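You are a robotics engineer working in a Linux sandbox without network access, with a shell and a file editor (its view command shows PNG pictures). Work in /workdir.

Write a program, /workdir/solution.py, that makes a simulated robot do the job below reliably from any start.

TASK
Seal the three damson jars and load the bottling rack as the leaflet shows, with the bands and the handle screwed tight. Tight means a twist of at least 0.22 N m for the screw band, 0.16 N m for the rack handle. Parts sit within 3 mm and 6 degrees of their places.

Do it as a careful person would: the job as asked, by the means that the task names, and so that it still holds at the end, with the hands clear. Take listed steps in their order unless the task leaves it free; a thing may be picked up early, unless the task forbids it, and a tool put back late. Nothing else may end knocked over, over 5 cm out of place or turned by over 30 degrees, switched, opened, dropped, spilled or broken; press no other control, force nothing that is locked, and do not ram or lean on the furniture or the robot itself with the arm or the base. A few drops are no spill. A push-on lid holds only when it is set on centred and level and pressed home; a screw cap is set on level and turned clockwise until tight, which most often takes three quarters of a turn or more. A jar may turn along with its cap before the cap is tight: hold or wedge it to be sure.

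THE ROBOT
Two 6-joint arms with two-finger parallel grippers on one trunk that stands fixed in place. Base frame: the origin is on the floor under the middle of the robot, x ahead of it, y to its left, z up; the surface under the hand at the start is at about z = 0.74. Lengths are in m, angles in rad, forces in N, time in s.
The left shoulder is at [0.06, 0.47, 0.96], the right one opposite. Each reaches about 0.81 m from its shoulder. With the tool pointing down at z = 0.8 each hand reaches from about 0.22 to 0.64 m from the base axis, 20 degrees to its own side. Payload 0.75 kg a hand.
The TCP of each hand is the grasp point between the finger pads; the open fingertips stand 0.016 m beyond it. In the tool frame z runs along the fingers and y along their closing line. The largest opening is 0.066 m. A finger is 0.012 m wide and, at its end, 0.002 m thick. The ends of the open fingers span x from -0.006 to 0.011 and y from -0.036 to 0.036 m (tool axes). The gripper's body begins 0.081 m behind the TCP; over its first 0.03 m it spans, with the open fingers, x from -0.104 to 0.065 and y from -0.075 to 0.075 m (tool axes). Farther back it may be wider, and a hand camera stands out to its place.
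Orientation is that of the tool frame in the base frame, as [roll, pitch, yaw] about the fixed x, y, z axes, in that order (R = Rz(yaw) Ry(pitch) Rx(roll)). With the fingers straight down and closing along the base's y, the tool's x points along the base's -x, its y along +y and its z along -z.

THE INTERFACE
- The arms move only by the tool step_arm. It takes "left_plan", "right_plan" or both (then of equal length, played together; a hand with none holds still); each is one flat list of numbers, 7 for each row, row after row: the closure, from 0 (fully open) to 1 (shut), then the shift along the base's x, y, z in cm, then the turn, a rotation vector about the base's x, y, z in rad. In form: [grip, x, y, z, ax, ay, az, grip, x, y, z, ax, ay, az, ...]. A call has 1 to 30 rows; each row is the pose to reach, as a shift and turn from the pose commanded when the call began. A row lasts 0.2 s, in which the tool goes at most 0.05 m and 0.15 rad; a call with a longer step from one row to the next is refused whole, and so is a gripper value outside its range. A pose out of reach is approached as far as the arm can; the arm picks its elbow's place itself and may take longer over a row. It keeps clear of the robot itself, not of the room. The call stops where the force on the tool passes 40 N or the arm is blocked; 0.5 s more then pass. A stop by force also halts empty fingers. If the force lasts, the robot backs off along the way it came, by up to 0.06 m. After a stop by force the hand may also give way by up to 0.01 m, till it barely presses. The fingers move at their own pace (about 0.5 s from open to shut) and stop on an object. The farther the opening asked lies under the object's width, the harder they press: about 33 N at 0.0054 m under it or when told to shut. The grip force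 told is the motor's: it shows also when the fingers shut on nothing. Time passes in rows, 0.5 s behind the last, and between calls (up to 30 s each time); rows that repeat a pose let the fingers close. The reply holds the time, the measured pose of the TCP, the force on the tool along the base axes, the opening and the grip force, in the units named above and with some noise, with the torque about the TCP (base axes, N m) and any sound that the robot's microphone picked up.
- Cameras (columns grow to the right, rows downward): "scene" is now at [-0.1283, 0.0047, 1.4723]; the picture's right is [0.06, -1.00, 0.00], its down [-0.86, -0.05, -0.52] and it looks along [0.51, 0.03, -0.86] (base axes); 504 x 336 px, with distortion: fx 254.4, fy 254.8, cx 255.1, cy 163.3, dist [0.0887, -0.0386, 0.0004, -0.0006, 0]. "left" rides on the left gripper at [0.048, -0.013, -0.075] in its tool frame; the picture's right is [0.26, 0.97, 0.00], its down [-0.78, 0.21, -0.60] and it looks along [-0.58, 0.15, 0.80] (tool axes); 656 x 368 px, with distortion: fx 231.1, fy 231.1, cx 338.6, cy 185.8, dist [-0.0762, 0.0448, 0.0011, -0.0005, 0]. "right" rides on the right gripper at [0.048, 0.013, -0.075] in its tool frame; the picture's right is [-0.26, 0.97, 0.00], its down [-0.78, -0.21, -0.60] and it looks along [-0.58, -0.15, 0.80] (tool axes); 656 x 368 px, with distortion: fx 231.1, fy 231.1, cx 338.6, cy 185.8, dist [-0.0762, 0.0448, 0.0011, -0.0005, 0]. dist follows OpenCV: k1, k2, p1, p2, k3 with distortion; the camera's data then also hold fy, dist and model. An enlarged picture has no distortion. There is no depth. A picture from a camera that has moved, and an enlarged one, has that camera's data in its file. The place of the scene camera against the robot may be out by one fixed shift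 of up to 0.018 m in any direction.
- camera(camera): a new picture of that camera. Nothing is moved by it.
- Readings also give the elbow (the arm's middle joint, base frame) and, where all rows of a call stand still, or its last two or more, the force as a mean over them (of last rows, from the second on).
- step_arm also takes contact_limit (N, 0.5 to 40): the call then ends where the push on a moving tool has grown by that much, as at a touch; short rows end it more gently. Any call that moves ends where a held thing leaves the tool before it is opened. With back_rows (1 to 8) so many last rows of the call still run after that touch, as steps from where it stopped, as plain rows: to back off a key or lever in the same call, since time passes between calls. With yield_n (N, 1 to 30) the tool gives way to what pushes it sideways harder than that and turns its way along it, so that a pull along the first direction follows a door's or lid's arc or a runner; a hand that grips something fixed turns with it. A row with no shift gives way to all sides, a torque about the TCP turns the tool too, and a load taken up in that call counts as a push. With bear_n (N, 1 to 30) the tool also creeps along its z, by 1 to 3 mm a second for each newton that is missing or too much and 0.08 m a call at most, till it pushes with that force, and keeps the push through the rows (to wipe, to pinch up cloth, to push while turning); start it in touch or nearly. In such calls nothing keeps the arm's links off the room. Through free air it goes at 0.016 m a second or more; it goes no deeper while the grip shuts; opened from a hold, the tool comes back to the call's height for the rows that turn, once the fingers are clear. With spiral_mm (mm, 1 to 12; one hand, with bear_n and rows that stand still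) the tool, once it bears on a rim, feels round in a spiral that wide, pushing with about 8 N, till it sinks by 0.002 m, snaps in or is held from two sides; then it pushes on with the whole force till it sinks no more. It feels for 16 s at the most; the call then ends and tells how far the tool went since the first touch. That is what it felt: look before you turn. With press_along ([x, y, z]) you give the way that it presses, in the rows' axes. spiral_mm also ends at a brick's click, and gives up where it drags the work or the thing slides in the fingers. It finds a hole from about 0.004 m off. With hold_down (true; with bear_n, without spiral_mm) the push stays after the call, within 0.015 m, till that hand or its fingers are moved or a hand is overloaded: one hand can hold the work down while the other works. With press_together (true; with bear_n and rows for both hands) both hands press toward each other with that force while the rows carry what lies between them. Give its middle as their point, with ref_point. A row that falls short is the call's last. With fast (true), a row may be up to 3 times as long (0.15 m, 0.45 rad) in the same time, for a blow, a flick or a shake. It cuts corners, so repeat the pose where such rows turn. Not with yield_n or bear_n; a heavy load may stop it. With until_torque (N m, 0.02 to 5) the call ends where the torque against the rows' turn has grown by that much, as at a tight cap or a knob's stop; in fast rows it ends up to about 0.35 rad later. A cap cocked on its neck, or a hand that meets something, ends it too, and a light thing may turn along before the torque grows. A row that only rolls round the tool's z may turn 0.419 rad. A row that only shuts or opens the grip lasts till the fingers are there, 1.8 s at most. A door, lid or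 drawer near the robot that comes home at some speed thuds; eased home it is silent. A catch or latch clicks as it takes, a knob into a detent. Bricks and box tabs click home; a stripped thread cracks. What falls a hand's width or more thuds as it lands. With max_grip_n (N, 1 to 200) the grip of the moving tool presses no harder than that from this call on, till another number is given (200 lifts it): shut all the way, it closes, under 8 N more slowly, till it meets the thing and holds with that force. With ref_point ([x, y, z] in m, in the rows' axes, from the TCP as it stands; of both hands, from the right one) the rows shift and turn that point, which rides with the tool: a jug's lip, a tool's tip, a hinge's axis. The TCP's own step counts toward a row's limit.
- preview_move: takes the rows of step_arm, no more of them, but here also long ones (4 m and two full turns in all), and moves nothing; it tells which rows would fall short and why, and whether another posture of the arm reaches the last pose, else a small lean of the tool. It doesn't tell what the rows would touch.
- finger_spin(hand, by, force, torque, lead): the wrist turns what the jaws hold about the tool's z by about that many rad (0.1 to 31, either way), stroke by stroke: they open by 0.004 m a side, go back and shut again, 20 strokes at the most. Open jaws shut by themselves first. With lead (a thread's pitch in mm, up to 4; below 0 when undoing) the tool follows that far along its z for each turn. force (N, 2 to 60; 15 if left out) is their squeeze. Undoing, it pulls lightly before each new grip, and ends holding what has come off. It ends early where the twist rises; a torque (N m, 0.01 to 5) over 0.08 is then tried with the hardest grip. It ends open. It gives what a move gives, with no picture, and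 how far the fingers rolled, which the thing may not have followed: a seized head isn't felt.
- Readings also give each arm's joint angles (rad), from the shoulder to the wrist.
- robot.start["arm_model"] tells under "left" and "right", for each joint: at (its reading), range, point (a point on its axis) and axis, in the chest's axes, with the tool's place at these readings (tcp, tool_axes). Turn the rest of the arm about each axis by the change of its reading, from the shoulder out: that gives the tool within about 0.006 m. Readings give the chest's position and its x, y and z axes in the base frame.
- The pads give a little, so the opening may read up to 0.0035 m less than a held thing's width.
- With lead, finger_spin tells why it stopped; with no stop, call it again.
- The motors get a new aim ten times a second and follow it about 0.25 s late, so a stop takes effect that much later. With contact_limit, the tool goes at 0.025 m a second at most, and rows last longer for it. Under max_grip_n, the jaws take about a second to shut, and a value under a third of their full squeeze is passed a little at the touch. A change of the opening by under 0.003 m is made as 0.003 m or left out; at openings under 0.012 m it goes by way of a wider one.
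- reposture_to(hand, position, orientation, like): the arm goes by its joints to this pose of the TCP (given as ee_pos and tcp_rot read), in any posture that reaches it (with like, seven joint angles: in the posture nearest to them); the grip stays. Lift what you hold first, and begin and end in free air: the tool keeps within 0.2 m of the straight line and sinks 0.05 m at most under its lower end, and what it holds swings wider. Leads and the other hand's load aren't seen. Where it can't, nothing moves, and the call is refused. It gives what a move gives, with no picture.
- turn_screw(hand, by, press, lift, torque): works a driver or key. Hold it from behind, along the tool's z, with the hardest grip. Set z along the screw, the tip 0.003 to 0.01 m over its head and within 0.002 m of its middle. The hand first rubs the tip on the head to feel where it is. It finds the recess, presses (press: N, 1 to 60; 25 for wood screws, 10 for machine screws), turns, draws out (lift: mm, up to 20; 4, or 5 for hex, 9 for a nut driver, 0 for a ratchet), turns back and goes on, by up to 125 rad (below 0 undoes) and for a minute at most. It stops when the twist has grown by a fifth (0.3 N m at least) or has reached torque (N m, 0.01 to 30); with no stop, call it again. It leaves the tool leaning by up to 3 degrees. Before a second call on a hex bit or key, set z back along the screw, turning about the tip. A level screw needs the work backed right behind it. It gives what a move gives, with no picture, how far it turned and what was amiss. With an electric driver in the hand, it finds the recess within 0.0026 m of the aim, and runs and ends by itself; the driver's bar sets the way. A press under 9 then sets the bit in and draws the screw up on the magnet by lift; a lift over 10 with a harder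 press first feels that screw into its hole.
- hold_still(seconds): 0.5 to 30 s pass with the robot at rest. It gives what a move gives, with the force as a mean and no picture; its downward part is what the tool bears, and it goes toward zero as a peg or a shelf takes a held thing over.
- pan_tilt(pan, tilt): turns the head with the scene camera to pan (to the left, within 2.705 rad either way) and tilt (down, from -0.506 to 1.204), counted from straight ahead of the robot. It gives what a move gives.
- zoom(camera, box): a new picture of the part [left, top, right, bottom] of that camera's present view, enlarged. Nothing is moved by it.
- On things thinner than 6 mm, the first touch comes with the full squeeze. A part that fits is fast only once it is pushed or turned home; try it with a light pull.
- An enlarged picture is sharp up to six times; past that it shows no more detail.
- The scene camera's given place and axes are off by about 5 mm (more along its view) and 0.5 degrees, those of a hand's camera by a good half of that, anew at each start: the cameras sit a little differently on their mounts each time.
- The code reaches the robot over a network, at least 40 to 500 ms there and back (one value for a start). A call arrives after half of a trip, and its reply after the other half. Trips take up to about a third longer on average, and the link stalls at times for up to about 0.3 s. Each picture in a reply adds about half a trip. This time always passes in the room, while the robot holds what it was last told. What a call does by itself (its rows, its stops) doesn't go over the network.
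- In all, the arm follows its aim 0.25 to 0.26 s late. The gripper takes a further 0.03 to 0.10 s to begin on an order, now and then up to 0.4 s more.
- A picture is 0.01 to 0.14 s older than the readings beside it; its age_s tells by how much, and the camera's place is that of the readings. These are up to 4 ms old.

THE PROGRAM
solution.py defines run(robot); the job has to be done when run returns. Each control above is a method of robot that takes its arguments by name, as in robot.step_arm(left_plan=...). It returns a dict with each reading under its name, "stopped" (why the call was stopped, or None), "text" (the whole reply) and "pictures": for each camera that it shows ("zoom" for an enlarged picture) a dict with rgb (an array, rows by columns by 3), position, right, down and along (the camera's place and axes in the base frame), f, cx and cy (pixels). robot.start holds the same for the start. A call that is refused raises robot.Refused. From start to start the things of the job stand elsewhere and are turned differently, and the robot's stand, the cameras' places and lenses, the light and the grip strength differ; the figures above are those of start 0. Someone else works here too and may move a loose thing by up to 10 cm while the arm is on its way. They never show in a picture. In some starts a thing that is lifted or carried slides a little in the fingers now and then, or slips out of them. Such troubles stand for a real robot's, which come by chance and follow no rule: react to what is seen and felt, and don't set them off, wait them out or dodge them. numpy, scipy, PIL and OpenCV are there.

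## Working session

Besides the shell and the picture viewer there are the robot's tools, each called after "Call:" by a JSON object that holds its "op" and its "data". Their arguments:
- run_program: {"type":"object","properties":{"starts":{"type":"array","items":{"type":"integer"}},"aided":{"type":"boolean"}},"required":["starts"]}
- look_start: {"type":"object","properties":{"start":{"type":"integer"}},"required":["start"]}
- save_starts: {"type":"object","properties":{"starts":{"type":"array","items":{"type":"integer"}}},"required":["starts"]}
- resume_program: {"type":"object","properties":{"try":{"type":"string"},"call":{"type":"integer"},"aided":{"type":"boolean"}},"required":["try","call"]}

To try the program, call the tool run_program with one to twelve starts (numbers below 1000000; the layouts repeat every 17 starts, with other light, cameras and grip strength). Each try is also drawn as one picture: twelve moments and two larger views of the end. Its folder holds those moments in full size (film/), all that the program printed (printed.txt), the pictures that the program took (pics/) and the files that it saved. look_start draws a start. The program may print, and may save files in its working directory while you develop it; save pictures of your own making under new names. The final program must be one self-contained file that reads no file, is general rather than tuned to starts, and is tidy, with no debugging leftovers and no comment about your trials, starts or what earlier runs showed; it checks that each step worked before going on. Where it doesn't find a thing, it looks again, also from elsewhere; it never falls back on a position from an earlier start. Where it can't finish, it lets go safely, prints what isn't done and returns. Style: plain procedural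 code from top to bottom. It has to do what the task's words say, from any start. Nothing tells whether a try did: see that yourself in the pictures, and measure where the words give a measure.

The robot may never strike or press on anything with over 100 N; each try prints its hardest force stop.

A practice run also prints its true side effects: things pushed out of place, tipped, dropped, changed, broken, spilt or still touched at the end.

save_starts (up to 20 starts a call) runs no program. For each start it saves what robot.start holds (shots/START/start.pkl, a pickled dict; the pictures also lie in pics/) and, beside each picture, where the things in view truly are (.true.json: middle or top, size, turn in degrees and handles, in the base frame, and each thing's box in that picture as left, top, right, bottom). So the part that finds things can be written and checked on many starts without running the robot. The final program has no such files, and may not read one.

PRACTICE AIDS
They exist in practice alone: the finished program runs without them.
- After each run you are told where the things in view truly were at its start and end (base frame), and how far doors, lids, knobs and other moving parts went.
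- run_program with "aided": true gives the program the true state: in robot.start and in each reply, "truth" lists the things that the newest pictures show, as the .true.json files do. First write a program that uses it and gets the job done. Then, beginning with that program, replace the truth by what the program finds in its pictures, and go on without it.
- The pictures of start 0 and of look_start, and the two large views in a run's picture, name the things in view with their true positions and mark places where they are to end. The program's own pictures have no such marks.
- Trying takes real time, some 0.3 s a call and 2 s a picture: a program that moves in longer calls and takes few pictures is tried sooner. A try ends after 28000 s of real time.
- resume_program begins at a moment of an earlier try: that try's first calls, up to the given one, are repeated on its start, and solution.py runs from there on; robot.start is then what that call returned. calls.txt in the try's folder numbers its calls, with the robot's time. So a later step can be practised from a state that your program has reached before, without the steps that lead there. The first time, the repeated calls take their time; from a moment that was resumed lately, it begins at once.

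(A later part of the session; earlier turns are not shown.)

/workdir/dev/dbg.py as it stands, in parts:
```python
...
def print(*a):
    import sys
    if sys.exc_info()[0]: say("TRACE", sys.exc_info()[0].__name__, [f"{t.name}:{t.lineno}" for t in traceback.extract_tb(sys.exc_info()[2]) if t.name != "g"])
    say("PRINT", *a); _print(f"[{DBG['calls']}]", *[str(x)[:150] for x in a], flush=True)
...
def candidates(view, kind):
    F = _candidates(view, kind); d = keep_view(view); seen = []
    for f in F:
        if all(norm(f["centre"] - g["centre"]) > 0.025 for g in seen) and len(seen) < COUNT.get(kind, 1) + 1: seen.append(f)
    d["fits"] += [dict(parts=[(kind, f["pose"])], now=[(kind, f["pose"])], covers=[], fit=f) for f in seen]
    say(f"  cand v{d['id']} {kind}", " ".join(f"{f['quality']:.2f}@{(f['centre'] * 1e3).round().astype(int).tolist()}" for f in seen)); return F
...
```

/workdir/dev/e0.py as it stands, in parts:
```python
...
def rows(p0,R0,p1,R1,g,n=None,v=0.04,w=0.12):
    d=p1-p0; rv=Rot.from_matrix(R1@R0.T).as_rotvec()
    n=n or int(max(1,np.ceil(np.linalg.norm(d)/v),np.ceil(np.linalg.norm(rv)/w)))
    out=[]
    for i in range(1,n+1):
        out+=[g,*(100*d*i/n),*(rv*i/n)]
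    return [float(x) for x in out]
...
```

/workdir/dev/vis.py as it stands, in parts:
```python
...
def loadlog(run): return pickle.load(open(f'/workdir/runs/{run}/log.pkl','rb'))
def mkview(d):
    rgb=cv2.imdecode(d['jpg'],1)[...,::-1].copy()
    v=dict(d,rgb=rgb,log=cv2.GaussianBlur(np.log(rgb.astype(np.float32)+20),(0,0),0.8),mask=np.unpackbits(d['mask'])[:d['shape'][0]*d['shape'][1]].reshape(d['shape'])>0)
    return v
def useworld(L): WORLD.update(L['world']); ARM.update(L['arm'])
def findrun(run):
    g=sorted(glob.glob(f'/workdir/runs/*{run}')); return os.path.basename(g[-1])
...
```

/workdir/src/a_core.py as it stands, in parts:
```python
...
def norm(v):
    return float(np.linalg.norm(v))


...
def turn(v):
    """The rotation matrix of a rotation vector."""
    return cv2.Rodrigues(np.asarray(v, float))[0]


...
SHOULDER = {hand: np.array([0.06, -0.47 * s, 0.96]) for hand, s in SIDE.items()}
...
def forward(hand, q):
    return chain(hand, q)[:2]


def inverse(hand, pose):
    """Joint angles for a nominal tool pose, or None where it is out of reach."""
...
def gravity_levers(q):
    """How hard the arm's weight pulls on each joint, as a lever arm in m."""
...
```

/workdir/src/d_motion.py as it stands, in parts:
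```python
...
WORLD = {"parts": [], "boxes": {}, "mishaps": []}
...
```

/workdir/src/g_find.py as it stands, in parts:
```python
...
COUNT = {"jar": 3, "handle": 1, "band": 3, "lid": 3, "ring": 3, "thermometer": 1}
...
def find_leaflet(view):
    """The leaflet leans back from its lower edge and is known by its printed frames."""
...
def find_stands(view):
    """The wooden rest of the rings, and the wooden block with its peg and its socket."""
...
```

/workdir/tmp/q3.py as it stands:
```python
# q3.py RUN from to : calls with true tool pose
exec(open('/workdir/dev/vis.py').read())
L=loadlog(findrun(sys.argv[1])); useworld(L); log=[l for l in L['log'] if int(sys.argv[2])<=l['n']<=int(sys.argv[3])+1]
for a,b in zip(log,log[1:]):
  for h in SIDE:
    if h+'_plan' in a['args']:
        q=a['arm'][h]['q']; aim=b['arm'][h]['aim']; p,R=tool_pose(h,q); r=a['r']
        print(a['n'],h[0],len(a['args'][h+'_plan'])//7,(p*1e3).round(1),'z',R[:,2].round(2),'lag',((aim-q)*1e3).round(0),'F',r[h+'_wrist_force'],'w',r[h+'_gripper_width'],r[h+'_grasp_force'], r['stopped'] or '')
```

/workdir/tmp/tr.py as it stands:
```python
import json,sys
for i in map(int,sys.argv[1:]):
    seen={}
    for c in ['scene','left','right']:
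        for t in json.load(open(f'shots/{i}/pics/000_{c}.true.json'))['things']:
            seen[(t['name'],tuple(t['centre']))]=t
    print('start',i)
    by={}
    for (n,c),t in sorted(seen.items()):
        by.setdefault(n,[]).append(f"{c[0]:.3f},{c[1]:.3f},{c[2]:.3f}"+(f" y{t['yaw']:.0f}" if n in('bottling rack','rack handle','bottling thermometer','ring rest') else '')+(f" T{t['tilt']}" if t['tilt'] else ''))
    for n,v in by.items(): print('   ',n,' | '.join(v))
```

Call:
{"op": "run_program", "data": {"starts": [121,122,124,125,126,127,129,131,132,133,134,135], "aided": true}}

```text
start 121: the program ran to its end; ended at 391 s after 168 calls; force stops 0; side effects: none; picture: runs/036_start121/film.png
truly, at the start (base frame, m): bottling rack middle [0.42, 0.093, 0.757], turned 69.0 degrees; damson jar middle [0.42, 0.501, 0.786], turned -88.0 degrees; rubber ring middle [0.498, -0.141, 0.759], turned -90.0 degrees; glass lid middle [0.403, -0.407, 0.745], turned -18.0 degrees; damson jar middle [0.613, 0.006, 0.786], turned 137.0 degrees; rubber ring middle [0.498, -0.226, 0.759], turned -90.0 degrees; glass lid middle [0.356, -0.185, 0.745], turned 112.0 degrees; damson jar middle [0.402, 0.323, 0.786], turned 2.0 degrees; rubber ring middle [0.498, -0.311, 0.759], turned -90.0 degrees; glass lid middle [0.69, -0.333, 0.745], turned 59.0 degrees; bottling thermometer middle [0.403, -0.117, 0.789], turned 177.0 degrees; screw band middle [0.326, 0.439, 0.751], turned -93.0 degrees; screw band middle [0.669, 0.386, 0.751], turned -111.0 degrees; screw band middle [0.542, 0.313, 0.751], turned -23.0 degrees; rack handle middle [0.431, -0.152, 0.756], turned -28.0 degrees; ring rest middle [0.498, -0.226, 0.749], turned -90.0 degrees
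truly, at the end (base frame, m): bottling rack middle [0.42, 0.093, 0.757], turned 69.0 degrees; damson jar middle [0.42, 0.501, 0.786], turned -88.0 degrees; rubber ring middle [0.498, -0.141, 0.759], turned -90.0 degrees; glass lid middle [0.403, -0.407, 0.745], turned -18.0 degrees; damson jar middle [0.509, 0.416, 0.786], turned 63.0 degrees; rubber ring middle [0.498, -0.226, 0.759], turned -90.0 degrees; glass lid middle [0.356, -0.185, 0.745], turned 112.0 degrees; damson jar middle [0.449, 0.297, 0.786], turned 2.0 degrees; rubber ring middle [0.498, -0.311, 0.759], turned -90.0 degrees; glass lid middle [0.69, -0.333, 0.745], turned 59.0 degrees; bottling thermometer middle [0.403, -0.117, 0.789], turned 177.0 degrees; screw band middle [0.326, 0.439, 0.751], turned -93.0 degrees; screw band middle [0.669, 0.386, 0.751], turned -111.0 degrees; screw band middle [0.542, 0.313, 0.751], turned -23.0 degrees; rack handle middle [0.431, -0.152, 0.756], turned -28.0 degrees; ring rest middle [0.498, -0.226, 0.749], turned -90.0 degrees
[111] Trying again: the left arm was stopped: stopped in row 11 (left hand): the arm was blocked; the commanded pose is now the measured one.
[113] Trying again: the left arm has not got where it was sent.
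[115] Trying again: the left arm has not got where it was sent.
[118] Trying again: the left arm was stopped: stopped in row 11 (left hand): the arm was blocked; the commanded pose is now the measured one.
[121] Trying again: the left arm was stopped: stopped in row 11 (left hand): the arm was blocked; the commanded pose is now the measured one.
[123] Trying again: the left arm has not got where it was sent.
[125] Trying again: the left arm has not got where it was sent.
[128] Trying again: the left arm was stopped: stopped in row 11 (left hand): the arm was blocked; the commanded pose is now the measured one.
[130] Trying again: the left arm has not got where it was sent.
[132] Trying again: the left arm has not got where it was sent.
[166] Giving up: the jar is not where it was. Not done: jar, ring, lid, band, handle, thermometer.
[168] done  t 391.2 real 1129 cpu 112 pictures 27

start 122: the simulator could not run this start; take another

start 124: the program ran to its end; ended at 2503 s after 1010 calls; force stops 0; side effects: none; picture: runs/036_start124/film.png
truly, at the start (base frame, m): bottling rack middle [0.38, 0.111, 0.757], turned 3.0 degrees; damson jar middle [0.324, 0.297, 0.786], turned -104.0 degrees; rubber ring middle [0.451, -0.161, 0.759], turned -82.0 degrees; glass lid middle [0.581, 0.18, 0.745], turned 84.0 degrees; damson jar middle [0.548, 0.062, 0.786], turned 120.0 degrees; rubber ring middle [0.526, -0.232, 0.763], turned -2.0 degrees; glass lid middle [0.306, -0.091, 0.745], turned 70.0 degrees; damson jar middle [0.45, 0.516, 0.786], turned -170.0 degrees; rubber ring middle [0.474, -0.329, 0.759], turned -82.0 degrees; glass lid middle [0.338, -0.34, 0.745], turned -70.0 degrees; bottling thermometer middle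 [0.537, -0.176, 0.752], turned -16.0 degrees; screw band middle [0.543, 0.27, 0.751], turned 93.0 degrees; screw band middle [0.355, 0.417, 0.751], turned -2.0 degrees; screw band middle [0.464, 0.374, 0.751], turned -82.0 degrees; rack handle middle [0.542, -0.06, 0.756], turned -85.0 degrees; ring rest middle [0.462, -0.245, 0.749], turned -82.0 degrees
truly, at the end (base frame, m): bottling rack middle [0.378, 0.112, 0.757], turned 2.0 degrees; damson jar middle [0.322, 0.078, 0.79], turned 41.0 degrees; glass lid middle [0.376, 0.177, 0.836], turned -142.0 degrees; damson jar middle [0.435, 0.082, 0.79], turned -93.0 degrees; glass lid middle [0.435, 0.081, 0.836], turned -94.0 degrees; damson jar middle [0.376, 0.178, 0.79], turned -49.0 degrees; glass lid middle [0.322, 0.078, 0.836], turned 22.0 degrees; bottling thermometer middle [0.378, 0.113, 0.859], turned -44.0 degrees; screw band middle [0.435, 0.082, 0.831], turned 145.0 degrees; screw band middle [0.322, 0.078, 0.831], turned 22.0 degrees; screw band middle [0.376, 0.178, 0.831], turned -44.0 degrees; rack handle middle [0.378, 0.112, 0.828], turned -90.0 degrees; ring rest middle [0.462, -0.245, 0.749], turned -82.0 degrees
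[1010] done jjjHBBBlllrrrt t 2502.8 real 3522 cpu 236 pictures 148

start 125: the program ran to its end; ended at 2967 s after 1484 calls; force stops 0; side effects: none; picture: runs/036_start125/film.png
truly, at the start (base frame, m): bottling rack middle [0.4, 0.04, 0.757], turned -90.0 degrees; damson jar middle [0.383, 0.217, 0.786], turned 174.0 degrees; rubber ring middle [0.425, -0.165, 0.759], turned -90.0 degrees; glass lid middle [0.336, -0.108, 0.745], turned -93.0 degrees; damson jar middle [0.463, 0.194, 0.786], turned -1.0 degrees; rubber ring middle [0.425, -0.25, 0.761], turned -92.0 degrees; glass lid middle [0.317, -0.191, 0.745], turned -154.0 degrees; damson jar middle [0.563, 0.087, 0.786], turned -42.0 degrees; rubber ring middle [0.425, -0.335, 0.759], turned -90.0 degrees; glass lid middle [0.547, -0.373, 0.745], turned -175.0 degrees; bottling thermometer middle [0.429, -0.25, 0.765], turned 104.0 degrees; screw band middle [0.414, 0.381, 0.751], turned 6.0 degrees; screw band middle [0.533, 0.383, 0.751], turned 87.0 degrees; screw band middle [0.248, 0.245, 0.751], turned 0.0 degrees; rack handle middle [0.561, -0.219, 0.768], turned -100.0 degrees; ring rest middle [0.425, -0.25, 0.749], turned -90.0 degrees
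truly, at the end (base frame, m): bottling rack middle [0.399, 0.043, 0.757], turned -90.0 degrees; damson jar middle [0.366, 0.101, 0.79], turned -30.0 degrees; rubber ring middle [0.368, -0.014, 0.829], turned 43.0 degrees; glass lid middle [0.366, 0.101, 0.836], turned 3.0 degrees; damson jar middle [0.367, -0.014, 0.79], turned 111.0 degrees; rubber ring middle [0.465, 0.042, 0.829], turned -154.0 degrees; glass lid middle [0.464, 0.043, 0.836], turned 122.0 degrees; damson jar middle [0.465, 0.042, 0.79], turned -8.0 degrees; rubber ring middle [0.366, 0.1, 0.829], turned -162.0 degrees; glass lid middle [0.368, -0.014, 0.836], turned -3.0 degrees; bottling thermometer middle [0.399, 0.044, 0.859], turned 157.0 degrees; screw band middle [0.366, 0.101, 0.831], turned 132.0 degrees; screw band middle [0.367, -0.014, 0.831], turned 38.0 degrees; screw band middle [0.465, 0.042, 0.831], turned 18.0 degrees; rack handle middle [0.399, 0.043, 0.828], turned -87.0 degrees; ring rest middle [0.425, -0.25, 0.749], turned -90.0 degrees
[100] Trying again: the jar is not where it was.
[503] Trying again: the left arm cannot reach there.
[586] Trying again: the left arm cannot reach there.
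[610] Trying again: the left arm cannot reach there.
[634] Trying again: the left arm cannot reach there.
[658] Trying again: the left arm cannot reach there.
[682] Trying again: the left arm cannot reach there.
[706] Trying again: the left arm cannot reach there.
[1484] done jjHBBlllrrrtjB t 2967.2 real 4282 cpu 319 pictures 201

start 126: the simulator could not run this start; take another

start 127: the simulator could not run this start; take another

start 129: the program ran to its end; ended at 2110 s after 902 calls; force stops 0; side effects: none; picture: runs/036_start129/film.png
truly, at the start (base frame, m): bottling rack middle [0.351, 0.141, 0.757], turned -91.0 degrees; damson jar middle [0.27, 0.305, 0.786], turned -128.0 degrees; rubber ring middle [0.355, -0.051, 0.759], turned -90.0 degrees; glass lid middle [0.261, -0.078, 0.745], turned -132.0 degrees; damson jar middle [0.538, 0.171, 0.786], turned 25.0 degrees; rubber ring middle [0.354, -0.136, 0.759], turned -90.0 degrees; glass lid middle [0.65, -0.128, 0.745], turned -58.0 degrees; damson jar middle [0.285, 0.456, 0.786], turned -89.0 degrees; rubber ring middle [0.354, -0.221, 0.759], turned -90.0 degrees; glass lid middle [0.312, -0.379, 0.745], turned -99.0 degrees; bottling thermometer middle [0.563, 0.061, 0.762], turned -155.0 degrees; screw band middle [0.26, 0.585, 0.751], turned -161.0 degrees; screw band middle [0.39, 0.507, 0.751], turned -36.0 degrees; screw band middle [0.4, 0.364, 0.751], turned -74.0 degrees; rack handle middle [0.43, -0.265, 0.756], turned 163.0 degrees; ring rest middle [0.354, -0.136, 0.749], turned -90.0 degrees
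truly, at the end (base frame, m): bottling rack middle [0.35, 0.143, 0.757], turned -91.0 degrees; damson jar middle [0.318, 0.202, 0.79], turned 34.0 degrees; rubber ring middle [0.414, 0.141, 0.829], turned 156.0 degrees; glass lid middle [0.318, 0.201, 0.836], turned 180.0 degrees; damson jar middle [0.414, 0.141, 0.79], turned -163.0 degrees; rubber ring middle [0.318, 0.201, 0.829], turned -142.0 degrees; glass lid middle [0.414, 0.141, 0.836], turned 138.0 degrees; damson jar middle [0.315, 0.087, 0.79], turned 18.0 degrees; rubber ring middle [0.315, 0.087, 0.829], turned -120.0 degrees; glass lid middle [0.315, 0.087, 0.836], turned -139.0 degrees; bottling thermometer middle [0.349, 0.143, 0.859], turned 122.0 degrees; screw band middle [0.414, 0.141, 0.831], turned 62.0 degrees; screw band middle [0.318, 0.202, 0.831], turned -18.0 degrees; screw band middle [0.315, 0.087, 0.831], turned -45.0 degrees; rack handle middle [0.35, 0.143, 0.828], turned 30.0 degrees
[902] done jjjHBBBlllrrrt t 2109.5 real 3194 cpu 213 pictures 135

start 131: the simulator could not run this start; take another

start 132: the program ran to its end; ended at 2222 s after 993 calls; force stops 0; side effects: none; picture: runs/036_start132/film.png
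truly, at the start (base frame, m): bottling rack middle [0.385, -0.037, 0.757], turned -109.0 degrees; damson jar middle [0.454, 0.173, 0.786], turned -43.0 degrees; rubber ring middle [0.484, -0.277, 0.759], turned -102.0 degrees; glass lid middle [0.73, -0.419, 0.745], turned -94.0 degrees; damson jar middle [0.493, 0.368, 0.786], turned 145.0 degrees; rubber ring middle [0.419, -0.324, 0.765], turned -80.0 degrees; glass lid middle [0.691, -0.328, 0.745], turned -54.0 degrees; damson jar middle [0.405, 0.289, 0.786], turned 91.0 degrees; rubber ring middle [0.449, -0.443, 0.759], turned -102.0 degrees; glass lid middle [0.305, -0.231, 0.745], turned -32.0 degrees; bottling thermometer middle [0.414, -0.284, 0.752], turned 63.0 degrees; screw band middle [0.637, 0.089, 0.751], turned 45.0 degrees; screw band middle [0.353, 0.194, 0.751], turned 34.0 degrees; screw band middle [0.596, -0.002, 0.751], turned 84.0 degrees; rack handle middle [0.611, -0.113, 0.756], turned -178.0 degrees; ring rest middle [0.467, -0.36, 0.749], turned -102.0 degrees
truly, at the end (base frame, m): bottling rack middle [0.382, -0.043, 0.757], turned -110.0 degrees; damson jar middle [0.37, 0.022, 0.79], turned 126.0 degrees; glass lid middle [0.37, 0.023, 0.836], turned 119.0 degrees; damson jar middle [0.444, -0.066, 0.79], turned -2.0 degrees; glass lid middle [0.443, -0.066, 0.836], turned 114.0 degrees; damson jar middle [0.331, -0.085, 0.79], turned -70.0 degrees; glass lid middle [0.331, -0.084, 0.836], turned 161.0 degrees; bottling thermometer middle [0.382, -0.042, 0.859], turned 168.0 degrees; screw band middle [0.444, -0.066, 0.831], turned 89.0 degrees; screw band middle [0.331, -0.085, 0.831], turned -169.0 degrees; screw band middle [0.37, 0.022, 0.831], turned 114.0 degrees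; rack handle middle [0.382, -0.043, 0.828], turned -66.0 degrees; ring rest middle [0.467, -0.36, 0.749], turned -102.0 degrees; peg block middle [0.585, -0.3, 0.775], turned -90.0 degrees
[159] Trying again: the jar is not where it was.
[374] Trying again: the band is not in the fingers as it was.
[993] done jjHBBBlllrrrtj t 2222.3 real 3249 cpu 254 pictures 152

start 133: the program ran to its end; ended at 2540 s after 1162 calls; force stops 0; side effects: none; picture: runs/036_start133/film.png
truly, at the start (base frame, m): bottling rack middle [0.466, 0.039, 0.757], turned -83.0 degrees; damson jar middle [0.312, 0.31, 0.786], turned -163.0 degrees; rubber ring middle [0.511, -0.185, 0.767], turned -85.0 degrees; glass lid middle [0.322, -0.19, 0.745], turned -115.0 degrees; damson jar middle [0.632, 0.32, 0.786], turned 24.0 degrees; rubber ring middle [0.462, -0.274, 0.759], turned -93.0 degrees; glass lid middle [0.575, -0.37, 0.745], turned 40.0 degrees; damson jar middle [0.462, 0.231, 0.786], turned 89.0 degrees; rubber ring middle [0.458, -0.359, 0.759], turned -93.0 degrees; glass lid middle [0.337, -0.322, 0.745], turned -119.0 degrees; bottling thermometer middle [0.533, -0.189, 0.789], turned 29.0 degrees; screw band middle [0.504, 0.53, 0.751], turned -128.0 degrees; screw band middle [0.398, 0.427, 0.751], turned -173.0 degrees; screw band middle [0.648, 0.063, 0.751], turned 153.0 degrees; rack handle middle [0.316, -0.296, 0.756], turned -69.0 degrees; ring rest middle [0.462, -0.274, 0.749], turned -93.0 degrees
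truly, at the end (base frame, m): bottling rack middle [0.466, 0.039, 0.757], turned -83.0 degrees; damson jar middle [0.44, -0.021, 0.79], turned 77.0 degrees; glass lid middle [0.427, 0.092, 0.836], turned 156.0 degrees; damson jar middle [0.384, 0.165, 0.77], turned 78.0 degrees; glass lid middle [0.441, -0.02, 0.836], turned 70.0 degrees; damson jar middle [0.427, 0.091, 0.79], turned -155.0 degrees; rubber ring middle [0.441, -0.021, 0.829], turned 31.0 degrees; glass lid middle [0.34, 0.175, 0.769], turned -103.0 degrees; bottling thermometer middle [0.533, -0.189, 0.789], turned 29.0 degrees; screw band middle [0.427, 0.091, 0.831], turned -100.0 degrees; screw band middle [0.531, 0.046, 0.755], turned -69.0 degrees; screw band middle [0.344, 0.174, 0.77], turned 75.0 degrees; rack handle middle [0.358, -0.194, 0.756], turned 6.0 degrees; ring rest middle [0.462, -0.274, 0.749], turned -93.0 degrees
[514] Trying again: the band does not go into its place.
[605] Trying again: the left arm cannot reach there.
[649] Trying again: the left arm cannot reach there.
[673] Trying again: the left arm cannot reach there.
[726] Trying again: the left arm cannot reach there.
[776] Trying again: the left arm cannot reach there.
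[821] Trying again: the left arm cannot reach there.
[862] Trying again: the band has not stayed where it was put.
[935] Trying again: the band is not seen in its place.
[986] Trying again: the band is not where it was.
[1160] Giving up: no band is found. Not done: band, handle, thermometer.
[1162] done jjjlllrrrB t 2539.4 real 3136 cpu 250 pictures 190

start 134: the program ran to its end; ended at 2394 s after 1015 calls; force stops 0; side effects: none; picture: runs/036_start134/film.png
truly, at the start (base frame, m): bottling rack middle [0.331, 0.103, 0.757], turned 0.0 degrees; damson jar middle [0.364, 0.29, 0.786], turned -175.0 degrees; rubber ring middle [0.393, -0.074, 0.76], turned -88.0 degrees; glass lid middle [0.24, -0.261, 0.745], turned -149.0 degrees; damson jar middle [0.514, 0.4, 0.786], turned -20.0 degrees; rubber ring middle [0.386, -0.16, 0.759], turned -90.0 degrees; glass lid middle [0.553, 0.073, 0.745], turned 17.0 degrees; damson jar middle [0.231, 0.41, 0.786], turned -64.0 degrees; rubber ring middle [0.385, -0.245, 0.759], turned -90.0 degrees; glass lid middle [0.342, -0.375, 0.745], turned -100.0 degrees; bottling thermometer middle [0.256, -0.172, 0.789], turned 82.0 degrees; screw band middle [0.276, 0.627, 0.751], turned -118.0 degrees; screw band middle [0.397, 0.385, 0.751], turned 94.0 degrees; screw band middle [0.555, 0.221, 0.751], turned -136.0 degrees; rack handle middle [0.343, -0.1, 0.765], turned -106.0 degrees; ring rest middle [0.386, -0.16, 0.749], turned -90.0 degrees
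truly, at the end (base frame, m): bottling rack middle [0.327, 0.106, 0.757], turned -1.0 degrees; damson jar middle [0.328, 0.172, 0.79], turned -9.0 degrees; rubber ring middle [0.328, 0.172, 0.829], turned -171.0 degrees; glass lid middle [0.384, 0.074, 0.836], turned -67.0 degrees; damson jar middle [0.384, 0.073, 0.79], turned 124.0 degrees; rubber ring middle [0.268, 0.074, 0.829], turned 6.0 degrees; glass lid middle [0.328, 0.172, 0.836], turned -101.0 degrees; damson jar middle [0.268, 0.074, 0.79], turned 41.0 degrees; rubber ring middle [0.383, 0.074, 0.829], turned -147.0 degrees; glass lid middle [0.268, 0.073, 0.836], turned 2.0 degrees; bottling thermometer middle [0.326, 0.105, 0.859], turned 170.0 degrees; screw band middle [0.268, 0.074, 0.831], turned -114.0 degrees; screw band middle [0.328, 0.172, 0.831], turned 134.0 degrees; screw band middle [0.384, 0.073, 0.831], turned -60.0 degrees; rack handle middle [0.327, 0.106, 0.828], turned -175.0 degrees; ring rest middle [0.386, -0.16, 0.749], turned -90.0 degrees
[1015] done jjjHBBBlllrrrt t 2394.0 real 3497 cpu 240 pictures 148

start 135: the program ran to its end; ended at 2008 s after 913 calls; force stops 0; side effects: none; picture: runs/036_start135/film.png
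truly, at the start (base frame, m): bottling rack middle [0.35, 0.09, 0.757], turned -90.0 degrees; damson jar middle [0.525, 0.278, 0.786], turned 63.0 degrees; rubber ring middle [0.392, -0.124, 0.759], turned -89.0 degrees; glass lid middle [0.28, -0.108, 0.745], turned -147.0 degrees; damson jar middle [0.367, 0.288, 0.786], turned 24.0 degrees; rubber ring middle [0.393, -0.209, 0.759], turned -89.0 degrees; glass lid middle [0.606, -0.27, 0.745], turned 53.0 degrees; damson jar middle [0.22, 0.385, 0.786], turned -65.0 degrees; rubber ring middle [0.395, -0.294, 0.759], turned -89.0 degrees; glass lid middle [0.299, -0.235, 0.745], turned 115.0 degrees; bottling thermometer middle [0.24, -0.112, 0.752], turned 43.0 degrees; screw band middle [0.309, 0.459, 0.751], turned 170.0 degrees; screw band middle [0.552, 0.396, 0.751], turned 1.0 degrees; screw band middle [0.51, 0.565, 0.751], turned 45.0 degrees; rack handle middle [0.57, 0.087, 0.764], turned 2.0 degrees; ring rest middle [0.393, -0.209, 0.749], turned -89.0 degrees
truly, at the end (base frame, m): bottling rack middle [0.348, 0.091, 0.757], turned -91.0 degrees; damson jar middle [0.414, 0.09, 0.79], turned -141.0 degrees; glass lid middle [0.317, 0.149, 0.836], turned 40.0 degrees; damson jar middle [0.316, 0.148, 0.79], turned -163.0 degrees; glass lid middle [0.413, 0.091, 0.836], turned -49.0 degrees; damson jar middle [0.314, 0.035, 0.79], turned 58.0 degrees; glass lid middle [0.313, 0.036, 0.836], turned 45.0 degrees; bottling thermometer middle [0.348, 0.092, 0.859], turned -147.0 degrees; screw band middle [0.414, 0.09, 0.831], turned -46.0 degrees; screw band middle [0.314, 0.035, 0.831], turned 47.0 degrees; screw band middle [0.316, 0.148, 0.831], turned 64.0 degrees; rack handle middle [0.348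, 0.091, 0.828], turned 45.0 degrees; ring rest middle [0.392, -0.209, 0.749], turned -89.0 degrees
[913] done jjjHBBBlllrrrt t 2007.7 real 3158 cpu 208 pictures 138
```

```bash
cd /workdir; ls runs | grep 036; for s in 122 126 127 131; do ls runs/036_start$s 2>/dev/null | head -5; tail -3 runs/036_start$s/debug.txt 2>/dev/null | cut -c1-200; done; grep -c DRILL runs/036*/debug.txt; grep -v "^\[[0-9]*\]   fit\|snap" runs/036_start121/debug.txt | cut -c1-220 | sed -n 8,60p
```

```text
036_start121
036_start122
036_start124
036_start125
036_start126
036_start127
036_start129
036_start131
036_start132
036_start133
036_start134
036_start135
debug.txt
pics
printed.txt
solution.py
[69] SURVEY False
[85]   cand v16 jar 0.65@[544, 561, 786] 0.61@[426, 262, 786] 0.50@[623, 271, 786] 0.36@[581, 258, 786]
[85]   cand v16 handle 0.77@[436, -337, 752] 0.55@[416, -327, 780]
debug.txt
pics
printed.txt
solution.py
[92]   inspect v17 handle True [0.69, 0.69, 0.69, 0.39, 0.69] handle [653, -115, 756] tilt 88 err [0.3, 0.5, 0.4] t88
[92]   cand v16 band 0.69@[595, 477, 751] 0.58@[398, 482, 751] 0.46@[312, 295, 751]
[92]   cand v16 lid 0.93@[291, -109, 745] 0.87@[648, -287, 744] 0.80@[433, -372, 744]
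debug.txt
pics
printed.txt
solution.py
[73] bearings [1.8 2.1 0. ] head [2.8 0.1 5.9] [ 8.   2.  10.9]
[73] SURVEY False
[89]   cand v16 jar 0.63@[373, 211, 786] 0.57@[581, 206, 786] 0.55@[653, 62, 786] 0.37@[612, 56, 786]
debug.txt
pics
printed.txt
solution.py
[21]   cand v0 rack 0.92@[327, -86, 754] 0.59@[261, -85, 754]
[37]   solve [0.2 0.1 0.4 0.5 0.4 1.  0.5] [355.2 -68.9 740. ]
[57]   solve [0.2 0.1 0.4 0.5 0.4 1.  0.5 0.4 0.6 0.4 0.6 0.3 0.4 0.3] [344.7 -76.3 740. ]
runs/036_start121/debug.txt:0
runs/036_start122/debug.txt:0
runs/036_start124/debug.txt:0
runs/036_start125/debug.txt:0
runs/036_start126/debug.txt:0
runs/036_start127/debug.txt:0
runs/036_start129/debug.txt:0
runs/036_start131/debug.txt:0
runs/036_start132/debug.txt:0
runs/036_start133/debug.txt:0
runs/036_start134/debug.txt:0
runs/036_start135/debug.txt:0
[94]   inspect v17 handle True [0.68, 0.69, 0.63, 0.69, 0.68] handle [430, -156, 756] tilt 88 err [-0.7, 0.8, -0.4] t88
[94]   cand v16 band 0.56@[669, 383, 751] 0.51@[542, 310, 751] 0.48@[327, 438, 751]
[94]   cand v16 lid 0.92@[355, -190, 745] 0.91@[687, -339, 744] 0.89@[400, -413, 745]
[94]   cand v16 ring 1.00@[501, -320, 753] 0.98@[502, -234, 753] 0.94@[501, -148, 754] 0.27@[490, -188, 765]
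[94]   cand v16 thermometer 0.78@[404, -123, 787] 0.41@[374, 26, 774]
[98]   inspect v19 thermometer True [0.67, 0.68, 0.12, 0.08, 0.53] thermometer [401, -121, 789] tilt 179 err [-1.4, 0.4, -0.0] t180
[98] surveyed, missing {}
[98] searched, missing {}
[98] PLAN jar [613, 0, 786] tilt 0 err [0.3, -1.6, -0.1] t0 left lean -45 w 0.053 -> 1
[110] gripped jar [611, 0, 787] tilt 1 err [-2.1, 1.1, -0.5] t0 width 0.0507 force 33.0 off [-0.3 -0.3  0.2] moved [ 1.6 -0.7  2.2]
[111] STOPPED step_arm stopped in row 11 (left hand): the arm was blocked; the commanded pose is now the measured one
[111] TRACE RuntimeError ['load:2290', 'make_move:2260', 'take:1850', 'lift:1838', 'drive:576', 'send:548']
[111] PRINT Trying again: the left arm was stopped: stopped in row 11 (left hand): the arm was blocked; the commanded pose is now the measured one.
[113] TRACE RuntimeError ['load:2285', 'take_stock:2267', 'back_off:1947', 'lift:1838', 'drive:579']
[113] PRINT Trying again: the left arm has not got where it was sent.
[115] TRACE RuntimeError ['load:2285', 'take_stock:2267', 'back_off:1947', 'lift:1838', 'drive:579']
[115] PRINT Trying again: the left arm has not got where it was sent.
[118] STOPPED step_arm stopped in row 11 (left hand): the arm was blocked; the commanded pose is now the measured one
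[118] TRACE RuntimeError ['load:2285', 'take_stock:2268', 'empty_hands:2248', 'put_down:1923', 'travel:798', 'drive:576', 'send:548']
[118] PRINT Trying again: the left arm was stopped: stopped in row 11 (left hand): the arm was blocked; the commanded pose is now the measured one.
[121] STOPPED step_arm stopped in row 11 (left hand): the arm was blocked; the commanded pose is now the measured one
[121] TRACE RuntimeError ['load:2285', 'take_stock:2268', 'empty_hands:2248', 'put_down:1923', 'travel:798', 'drive:576', 'send:548']
[121] PRINT Trying again: the left arm was stopped: stopped in row 11 (left hand): the arm was blocked; the commanded pose is now the measured one.
[123] TRACE RuntimeError ['load:2285', 'take_stock:2267', 'back_off:1947', 'lift:1838', 'drive:579']
[123] PRINT Trying again: the left arm has not got where it was sent.
[125] TRACE RuntimeError ['load:2285', 'take_stock:2267', 'back_off:1947', 'lift:1838', 'drive:579']
[125] PRINT Trying again: the left arm has not got where it was sent.
[128] STOPPED step_arm stopped in row 11 (left hand): the arm was blocked; the commanded pose is now the measured one
[128] TRACE RuntimeError ['load:2285', 'take_stock:2268', 'empty_hands:2248', 'put_down:1923', 'travel:798', 'drive:576', 'send:548']
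[128] PRINT Trying again: the left arm was stopped: stopped in row 11 (left hand): the arm was blocked; the commanded pose is now the measured one.
[130] TRACE RuntimeError ['load:2285', 'take_stock:2267', 'back_off:1947', 'lift:1838', 'drive:579']
[130] PRINT Trying again: the left arm has not got where it was sent.
[132] TRACE RuntimeError ['load:2285', 'take_stock:2267', 'back_off:1947', 'lift:1838', 'drive:579']
[132] PRINT Trying again: the left arm has not got where it was sent.
[146] SURVEY True
[163] surveyed, missing {}
[163] searched, missing {}
[163] PLAN jar [404, 320, 786] tilt 0 err [2.8, 1.1, -0.1] t0 left lean 12 w 0.053 -> 1
[166] TRACE RuntimeError ['run:2318', 'load:2290', 'make_move:2260', 'take:1844', 'grasp:1823', 'reach_round:1813']
[166] PRINT Giving up: the jar is not where it was. Not done: jar, ring, lid, band, handle, thermometer.
[168] PRINT done  t 391.2 real 1129 cpu 112 pictures 27
```

```bash
cd /workdir && free -m; cat /sys/fs/cgroup/memory.max /sys/fs/cgroup/memory.peak /sys/fs/cgroup/memory.events 2>/dev/null; df -h /workdir | tail -1; du -sh runs; cat runs/036_start122/printed.txt | tail -3; cat > tmp/s6.py <<'EOF'
exec(open('/workdir/dev/vis.py').read())
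import resource,time
L=loadlog(findrun('036_start124')); useworld(L); d=L['views'][16]; v=mkview(d); del L
rss=lambda: resource.getrusage(resource.RUSAGE_SELF).ru_maxrss//1024
print(v['rgb'].shape,rss()); WORLD['parts']=[WORLD['rack']]
find_leaflet(v); print('leaflet',rss()); find_stands(v); print('stands',rss())
for k in ['rack']+list(COUNT):
    t=time.time(); F=candidates(v,k); print(k,rss(),round(time.time()-t),[k for k in v if not isinstance(k,str)].__len__(),flush=True)
EOF
python3 tmp/s6.py
```

```text
               total        used        free      shared  buff/cache   available
Mem:            3984         307        3744          13         113        3677
Swap:              0           0           0
/dev/vda        252G  4.4G   77G   6% /
2.9G	runs
(943, 2330, 3) 186
leaflet 320
stands 320
rack 405 4 5
jar 405 0 7
handle 456 2 8
band 456 0 9
lid 489 1 10
ring 489 1 11
thermometer 590 8 11
```

```bash
cd /workdir && python3 tmp/q3.py 036_start121 108 122 | cut -c1-200; python3 - <<'EOF'
exec(open('/workdir/dev/vis.py').read())
L=loadlog(findrun('036_start121')); useworld(L)
for c in L['log'][108:114]:
    a=c['arm']['left']; print(c['n'],c['name'],'q',a['q'],'aim',a['aim'],'lever',gravity_levers(a['q'])[1:3],c['r'].get('t'))
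print(np.array(L['log'][110]['args']['left_plan']).reshape(-1,7))
EOF
```

```text
108 l 4 [606.2   2.7 827.9] z [ 0.61 -0.34 -0.72] lag [  0. -31.  -0.   7. -10.  -7.] F [0.2, 1.0, 1.0] w 0.066 0.0 
109 l 4 [604.1   2.8 824.9] z [ 0.6  -0.34 -0.72] lag [ -0. -30. -10.  -2.  -7.   3.] F [-5.5, 5.1, -0.8] w 0.066 0.0 
110 l 5 [605.7   2.2 827.1] z [ 0.61 -0.35 -0.72] lag [  1. -30.  -6.  -0.  -1.  -0.] F [-4.4, 3.7, 0.6] w 0.0507 33.0 
111 l 11 [603.9   5.2 829.3] z [ 0.59 -0.33 -0.74] lag [  0. -38. -14.  -9. -16.  -0.] F [3.4, -4.4, -2.6] w 0.0507 32.5 stopped in row 11 (left hand): the arm was blocked; the commanded pose is now t
113 l 10 [604.6   5.1 841. ] z [ 0.58 -0.32 -0.75] lag [  0. -91.   4.  -1. -12.  -1.] F [6.2, -5.7, -7.0] w 0.0507 33.1 
115 l 9 [605.7   5.3 853.1] z [ 0.58 -0.31 -0.75] lag [  0. -82. -19.   3.   3.  -7.] F [12.3, -12.2, -6.3] w 0.0507 32.6 
117 l 9 [607.9   3.5 875.8] z [ 0.58 -0.31 -0.75] lag [  1. -73.  -6.  -3.  -1.   1.] F [13.8, -12.4, -5.1] w 0.0507 32.9 
118 l 30 [604.3   8.1 845.3] z [ 0.56 -0.33 -0.76] lag [  0. -40. -13.  -6. -14.   0.] F [-1.6, 0.6, -1.4] w 0.0507 33.4 stopped in row 11 (left hand): the arm was blocked; the commanded pose is now t
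120 l 10 [605.4   6.9 865. ] z [ 0.55 -0.32 -0.77] lag [ -0. -81.   4.  -1. -10.   0.] F [11.1, -10.7, -5.5] w 0.0507 32.7 
121 l 30 [601.5  10.7 835.9] z [ 0.55 -0.33 -0.76] lag [  0. -41. -11.  -4. -13.   0.] F [3.7, -3.3, -1.7] w 0.0507 33.1 stopped in row 11 (left hand): the arm was blocked; the commanded pose is now t
109 step_arm q [ 0.75  1.09  0.76 -0.32  0.57 -2.72] aim [ 0.75  1.06  0.75 -0.32  0.56 -2.72] lever [0.41 0.17] 231.8
110 step_arm q [ 0.75  1.09  0.75 -0.32  0.56 -2.71] aim [ 0.75  1.06  0.75 -0.32  0.56 -2.71] lever [0.41 0.17] 233.9
111 step_arm q [ 0.75  1.08  0.73 -0.31  0.62 -2.74] aim [ 0.75  1.06  0.75 -0.32  0.56 -2.71] lever [0.41 0.17] 237.2
112 reposture_to q [ 0.75  1.09  0.73 -0.31  0.6  -2.74] aim [ 0.75  1.05  0.72 -0.31  0.6  -2.74] lever [0.41 0.17] 238.3
113 step_arm q [ 0.75  1.08  0.69 -0.29  0.68 -2.78] aim [ 0.75  1.05  0.72 -0.31  0.6  -2.74] lever [0.42 0.17] 241.4
114 reposture_to q [ 0.75  1.08  0.69 -0.29  0.66 -2.78] aim [ 0.75  0.99  0.69 -0.29  0.67 -2.78] lever [0.42 0.17] 242.5
[[ 1.    0.51 -0.42  2.95 -0.03 -0.04 -0.01]
 [ 1.    0.52 -0.43  3.67 -0.03 -0.05 -0.01]
 [ 1.    0.66 -0.55  4.76 -0.04 -0.06 -0.01]
 [ 1.    0.63 -0.51  5.46 -0.04 -0.06 -0.01]
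 [ 1.    0.59 -0.47  6.06 -0.04 -0.06 -0.01]
 [ 1.    0.56 -0.43  6.66 -0.04 -0.06 -0.01]
 [ 1.    0.52 -0.39  7.26 -0.04 -0.06 -0.01]
 [ 1.    0.49 -0.35  7.86 -0.04 -0.06 -0.01]
 [ 1.    0.48 -0.34  7.96 -0.04 -0.06 -0.01]
 [ 1.    0.48 -0.34  7.96 -0.04 -0.06 -0.01]
 [ 1.    0.26 -0.12  5.15 -0.02 -0.03 -0.  ]]
```

```bash
cd /workdir && cat > tmp/s7.py <<'EOF'
# shoulder lag needed when lifting, by load
exec(open('/workdir/dev/vis.py').read())
for run in sys.argv[1:]:
    L=loadlog(findrun(run)); useworld(L); log=L['log']; rows=[]
    for a,b in zip(log,log[1:]):
        if b['name']!='step_arm' or 'left_plan' not in b['args'] or b['r'].get('stopped'): continue
        h='left'; P=np.array(b['args'][h+'_plan']).reshape(-1,7)
        if len(P)<4 or len(P)==30 or not np.allclose(P[-2],P[-3]): continue
        s=forward(h,a['arm'][h]['aim']) if len(a['args'].get('left_plan',[]))<210 else None
        if s is None or a['name']=='reposture_to': continue
        aims=[inverse(h,(s[0]+r[1:4]/100,turn(r[4:])@s[1])) for r in P]
        if any(x is None for x in aims): continue
        if aims[-1][1]-aims[-2][1]<0.005: continue
        q=b['arm'][h]['q']; q0=a['arm'][h]['q']; w=b['r'][h+'_gripper_width']; jar=0.048<w<0.053 and b['r'][h+'_grasp_force']>28
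        load=0.076*gravity_levers(q)[1]+jar*2.7*norm((forward(h,q)[0]-SHOULDER[h])[:2])/265
        rows.append((load,q[1]-aims[-2][1],jar,q0[1]-q[1],b['n'],gravity_levers(q)[1]))
    R=np.array(rows); ok=R[:,3]>0.004; R=R[ok]; k=np.polyfit(R[:,0],R[:,1],1)
    top=R[np.argsort(-R[:,0])[:5]]
    print(run,len(R),'lag=%.2f*load+%.1f'%(k[0],k[1]*1e3),'sd %.1f'%(1e3*np.std(np.polyval(k,R[:,0])-R[:,1])),' '.join('%s%d:%.0f/%.0f(up%.0f)'%('J' if r[2] else '',r[4],r[0]*1e3,r[1]*1e3,r[3]*1e3) for r in top),'band %.1f sag %.1f'%(log[min(len(log)-1,109)]['arm']['left']['band'][1]*1e3,log[min(len(log)-1,109)]['arm']['left']['sag'][1]*1e3),flush=True)
EOF
python3 tmp/s7.py 036_start121 036_start124 036_start125 036_start129 036_start132 036_start133 036_start134 036_start135 035_start102 035_start103 035_start106 035_start111 035_start113 035_start117 035_start118; python3 tmp/tr.py 2 8 7 12 3 | grep -i "jar\|^L\|rack" | cut -c1-250 | head -30
```

```text
036_start121 4 lag=1.26*load+14.0 sd 3.0 145:25/43(up59) 167:16/38(up77) 4:10/28(up613) 168:10/23(up346) band 2.9 sag -1.2
036_start124 111 lag=0.93*load+11.0 sd 22.2 J115:36/64(up49) J122:30/64(up5) 990:29/51(up83) 985:29/38(up9) 394:29/56(up69) band 1.1 sag -0.1
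036_start125 181 lag=-0.08*load+42.0 sd 24.8 J133:38/68(up49) J134:34/13(up314) J136:32/60(up17) 494:30/26(up14) 736:30/61(up44) band 1.4 sag 0.1
036_start129 107 lag=1.03*load+9.6 sd 15.2 J110:32/68(up47) 191:30/48(up68) 241:30/54(up75) 333:29/46(up74) 866:28/49(up78) band -0.6 sag 2.8
036_start132 40 lag=1.24*load+13.4 sd 11.7 372:31/62(up78) 411:31/52(up83) 120:29/76(up4) 420:29/70(up26) 412:28/17(up320) band 1.4 sag -0.7
036_start133 125 lag=0.99*load+15.1 sd 17.6 J119:35/71(up7) J113:33/20(up38) J112:32/64(up59) 720:31/43(up16) 727:31/52(up77) band 0.9 sag 1.2
036_start134 136 lag=0.75*load+17.1 sd 19.4 J116:30/59(up11) 346:29/51(up77) 966:29/56(up83) 264:29/46(up79) 729:28/58(up72) band 1.6 sag 1.9
036_start135 97 lag=1.04*load+12.9 sd 13.6 320:30/50(up80) 651:29/58(up75) J109:29/51(up65) 393:26/35(up4) 373:26/33(up5) band -0.0 sag -0.1
035_start102 154 lag=0.58*load+18.7 sd 14.9 392:30/51(up8) 432:30/56(up7) 393:30/39(up14) 415:30/51(up6) 622:30/46(up13) band 2.9 sag -1.4
035_start103 124 lag=0.44*load+27.7 sd 13.2 1356:29/50(up72) 165:29/52(up96) 594:28/49(up92) 1119:28/39(up7) 327:28/51(up34) band 0.8 sag 3.0
035_start106 64 lag=1.37*load+9.7 sd 16.5 712:29/50(up72) 282:29/62(up70) 184:29/51(up69) 399:28/55(up74) 753:27/50(up73) band 1.3 sag 0.1
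035_start111 21 lag=1.61*load+5.5 sd 3.4 J164:31/57(up62) 153:29/54(up75) 175:28/52(up75) 317:27/50(up13) 310:27/51(up36) band 0.9 sag -0.1
035_start113 227 lag=1.27*load+12.7 sd 11.9 J184:34/63(up56) 1579:31/62(up76) 1547:31/66(up70) 1611:31/66(up72) 1572:31/61(up10) band 1.9 sag 2.0
035_start117 121 lag=1.33*load+6.3 sd 15.6 251:29/51(up72) 414:29/59(up71) 230:29/60(up66) 390:28/61(up64) 438:27/45(up83) band 2.2 sag 3.2
035_start118 69 lag=0.91*load+13.2 sd 14.5 J141:31/60(up141) 331:30/57(up75) 325:30/47(up18) J111:29/4(up23) J110:29/54(up63) band 0.3 sag -0.5
    bottling rack 0.420,0.093,0.757 y69
    damson jar 0.402,0.323,0.786 | 0.420,0.501,0.786 | 0.613,0.006,0.786
    rack handle 0.431,-0.152,0.756 y-28 T88
    bottling rack 0.373,-0.029,0.757 y-96
    damson jar 0.371,0.208,0.786 | 0.578,0.202,0.786 | 0.644,0.058,0.786
    rack handle 0.536,0.087,0.756 y-109 T88
    bottling rack 0.444,0.119,0.757 y91
    damson jar 0.453,0.567,0.786 | 0.482,0.440,0.786 | 0.615,0.222,0.786
    rack handle 0.653,-0.113,0.756 y25 T88
    bottling rack 0.341,-0.078,0.757 y-91
    damson jar 0.230,0.104,0.786 | 0.240,0.254,0.786 | 0.425,0.352,0.786
    rack handle 0.347,-0.365,0.768 y-108 T91
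    bottling rack 0.497,0.093,0.757 y-91
    damson jar 0.426,0.261,0.786 | 0.541,0.559,0.786 | 0.616,0.269,0.786
    rack handle 0.438,-0.334,0.756 y19 T88
```

```bash
cd /workdir && cat > tmp/s8.py <<'EOF'
exec(open('/workdir/dev/vis.py').read())
L=loadlog(findrun(sys.argv[1])); useworld(L); log=L['log']; h='left'
np.set_printoptions(precision=0,suppress=True,linewidth=220)
for a,b in zip(log[int(sys.argv[2])-2:],log[int(sys.argv[2])-1:int(sys.argv[3])]):
    q=b['arm'][h]['q']; q0=a['arm'][h]['q']
    s=''
    if b['name']=='step_arm' and h+'_plan' in b['args']:
        P=np.array(b['args'][h+'_plan']).reshape(-1,7); s0=forward(h,b['arm'][h]['aim'])
        aims=[inverse(h,(s0[0]+r[1:4]/100,turn(r[4:])@s0[1])) for r in P]
        s=str(np.array([1e3*(q0[1]-x[1]) if x is not None else np.nan for x in aims])[:14])
    print(b['n'],b['name'][:4],'t',b['r'].get('t'),'q1 %.0f q2 %.0f'%(q[1]*1e3,q[2]*1e3),'lever %.3f'%gravity_levers(q)[1],s,'STOP' if b['r'].get('stopped') else '')
EOF
python3 tmp/s8.py 036_start121 108 145
```

```text
108 step t 230.0 q1 1086 q2 750 lever 0.414 [30. 30. 30. 30.] 
109 step t 231.8 q1 1086 q2 757 lever 0.414 [30. 30. 30. 30.] 
110 step t 233.9 q1 1086 q2 754 lever 0.414 [30. 30. 30. 30. 30.] 
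111 step t 237.2 q1 1084 q2 735 lever 0.414 [ 63.  74.  82.  93. 101. 110. 118. 125. 126. 126.  95.] STOP
112 repo t 238.3 q1 1085 q2 735 lever 0.414  
113 step t 241.4 q1 1084 q2 688 lever 0.415 [ 63.  74.  81.  92. 100. 108. 122. 123. 123.  92.] 
114 repo t 242.5 q1 1084 q2 688 lever 0.416  
115 step t 245.4 q1 1082 q2 647 lever 0.416 [ 63.  73.  80.  89. 102. 113. 114. 114.  83.] 
116 repo t 246.6 q1 1082 q2 646 lever 0.416  
117 step t 249.4 q1 1082 q2 572 lever 0.418 [ 63.  73.  78.  85.  96. 104. 104. 104.  73.] 
118 step t 255.9 q1 1073 q2 686 lever 0.415 [ 66.  82.  93. 103. 113. 123. 133. 143. 153. 163. 163. 171. 180. 187.] STOP
119 repo t 257.0 q1 1073 q2 685 lever 0.415  
120 step t 259.9 q1 1073 q2 616 lever 0.416 [ 66.  76.  82.  90.  96. 102. 113. 113. 113.  81.] 
121 step t 264.8 q1 1063 q2 737 lever 0.412 [ 69.  85.  95. 105. 115. 125. 135. 145. 154. 164. 174. 174. 182. 190.] STOP
122 repo t 266.0 q1 1063 q2 737 lever 0.412  
123 step t 269.2 q1 1062 q2 707 lever 0.412 [ 68.  79.  86.  95. 102. 110. 116. 122. 123. 123.  90.] 
124 repo t 270.4 q1 1061 q2 708 lever 0.413  
125 step t 273.8 q1 1059 q2 669 lever 0.413 [ 68.  79.  85.  93. 100. 106. 111. 116. 117. 117.  84.] 
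126 repo t 274.9 q1 1058 q2 670 lever 0.413  
127 step t 278.0 q1 1059 q2 592 lever 0.414 [ 68.  78.  83.  90. 100. 107. 107. 107.  74.] 
128 step t 284.1 q1 1048 q2 747 lever 0.410 [ 71.  87.  97. 107. 116. 126. 136. 145. 155. 164. 174. 184. 193. 203.] STOP
129 repo t 285.2 q1 1049 q2 740 lever 0.410  
130 step t 288.3 q1 1047 q2 696 lever 0.411 [ 70.  81.  88.  97. 103. 110. 116. 122. 123. 123.  89.] 
131 repo t 289.4 q1 1046 q2 698 lever 0.411  
132 step t 292.4 q1 1045 q2 643 lever 0.411 [ 70.  81.  86.  94.  99. 104. 113. 113. 113.  79.] 
133 repo t 293.4 q1 1045 q2 644 lever 0.411  
134 step t 296.2 q1 1039 q2 570 lever 0.411 [70. 80. 84. 89. 95. 98. 98. 98. 64.] 
135 step t 303.6 q1 969 q2 873 lever 0.393 [ 73.  90. 100. 109. 119. 129. 138. 148. 158. 167. 177. 187. 196. 206.] 
136 step t 310.4 q1 852 q2 927 lever 0.377 [ -13.  -39.  -76. -113.  -35.  -25.  -15.   -6.    4.   14.   24.   33.   43.   53.] 
137 step t 317.6 q1 956 q2 808 lever 0.370 [ 66.  72.  78.  84.  90.  96. 102. 108. 114. 120. 126. 132. 137. 143.] 
138 step t 324.6 q1 700 q2 1258 lever 0.331 [-68.   7.  16.  25.  35.  44.  53.  63.  72.  81.  91. 100. 111. 121.] 
139 step t 327.4 q1 669 q2 1413 lever 0.320 [ 72.  88. 104. 120. 136. 136.  86.  36.  36.  66.] 
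140 zoom t None q1 669 q2 1413 lever 0.320  
141 step t 330.1 q1 747 q2 1429 lever 0.324 [ 14. -11. -30. -50. -71. -71. -41.] 
142 step t 332.9 q1 763 q2 1419 lever 0.326 [ 12.   3.   1.  -1.  -4.  -6.  -8. -11. -11.  19.] 
143 step t 334.6 q1 763 q2 1419 lever 0.326 [32. 32. 32. 32.] 
144 step t 336.2 q1 762 q2 1418 lever 0.326 [32. 32. 32.] 
145 step t 338.6 q1 703 q2 1382 lever 0.325 [ 54.  69.  78.  87.  95. 103. 103.  75.] 
```

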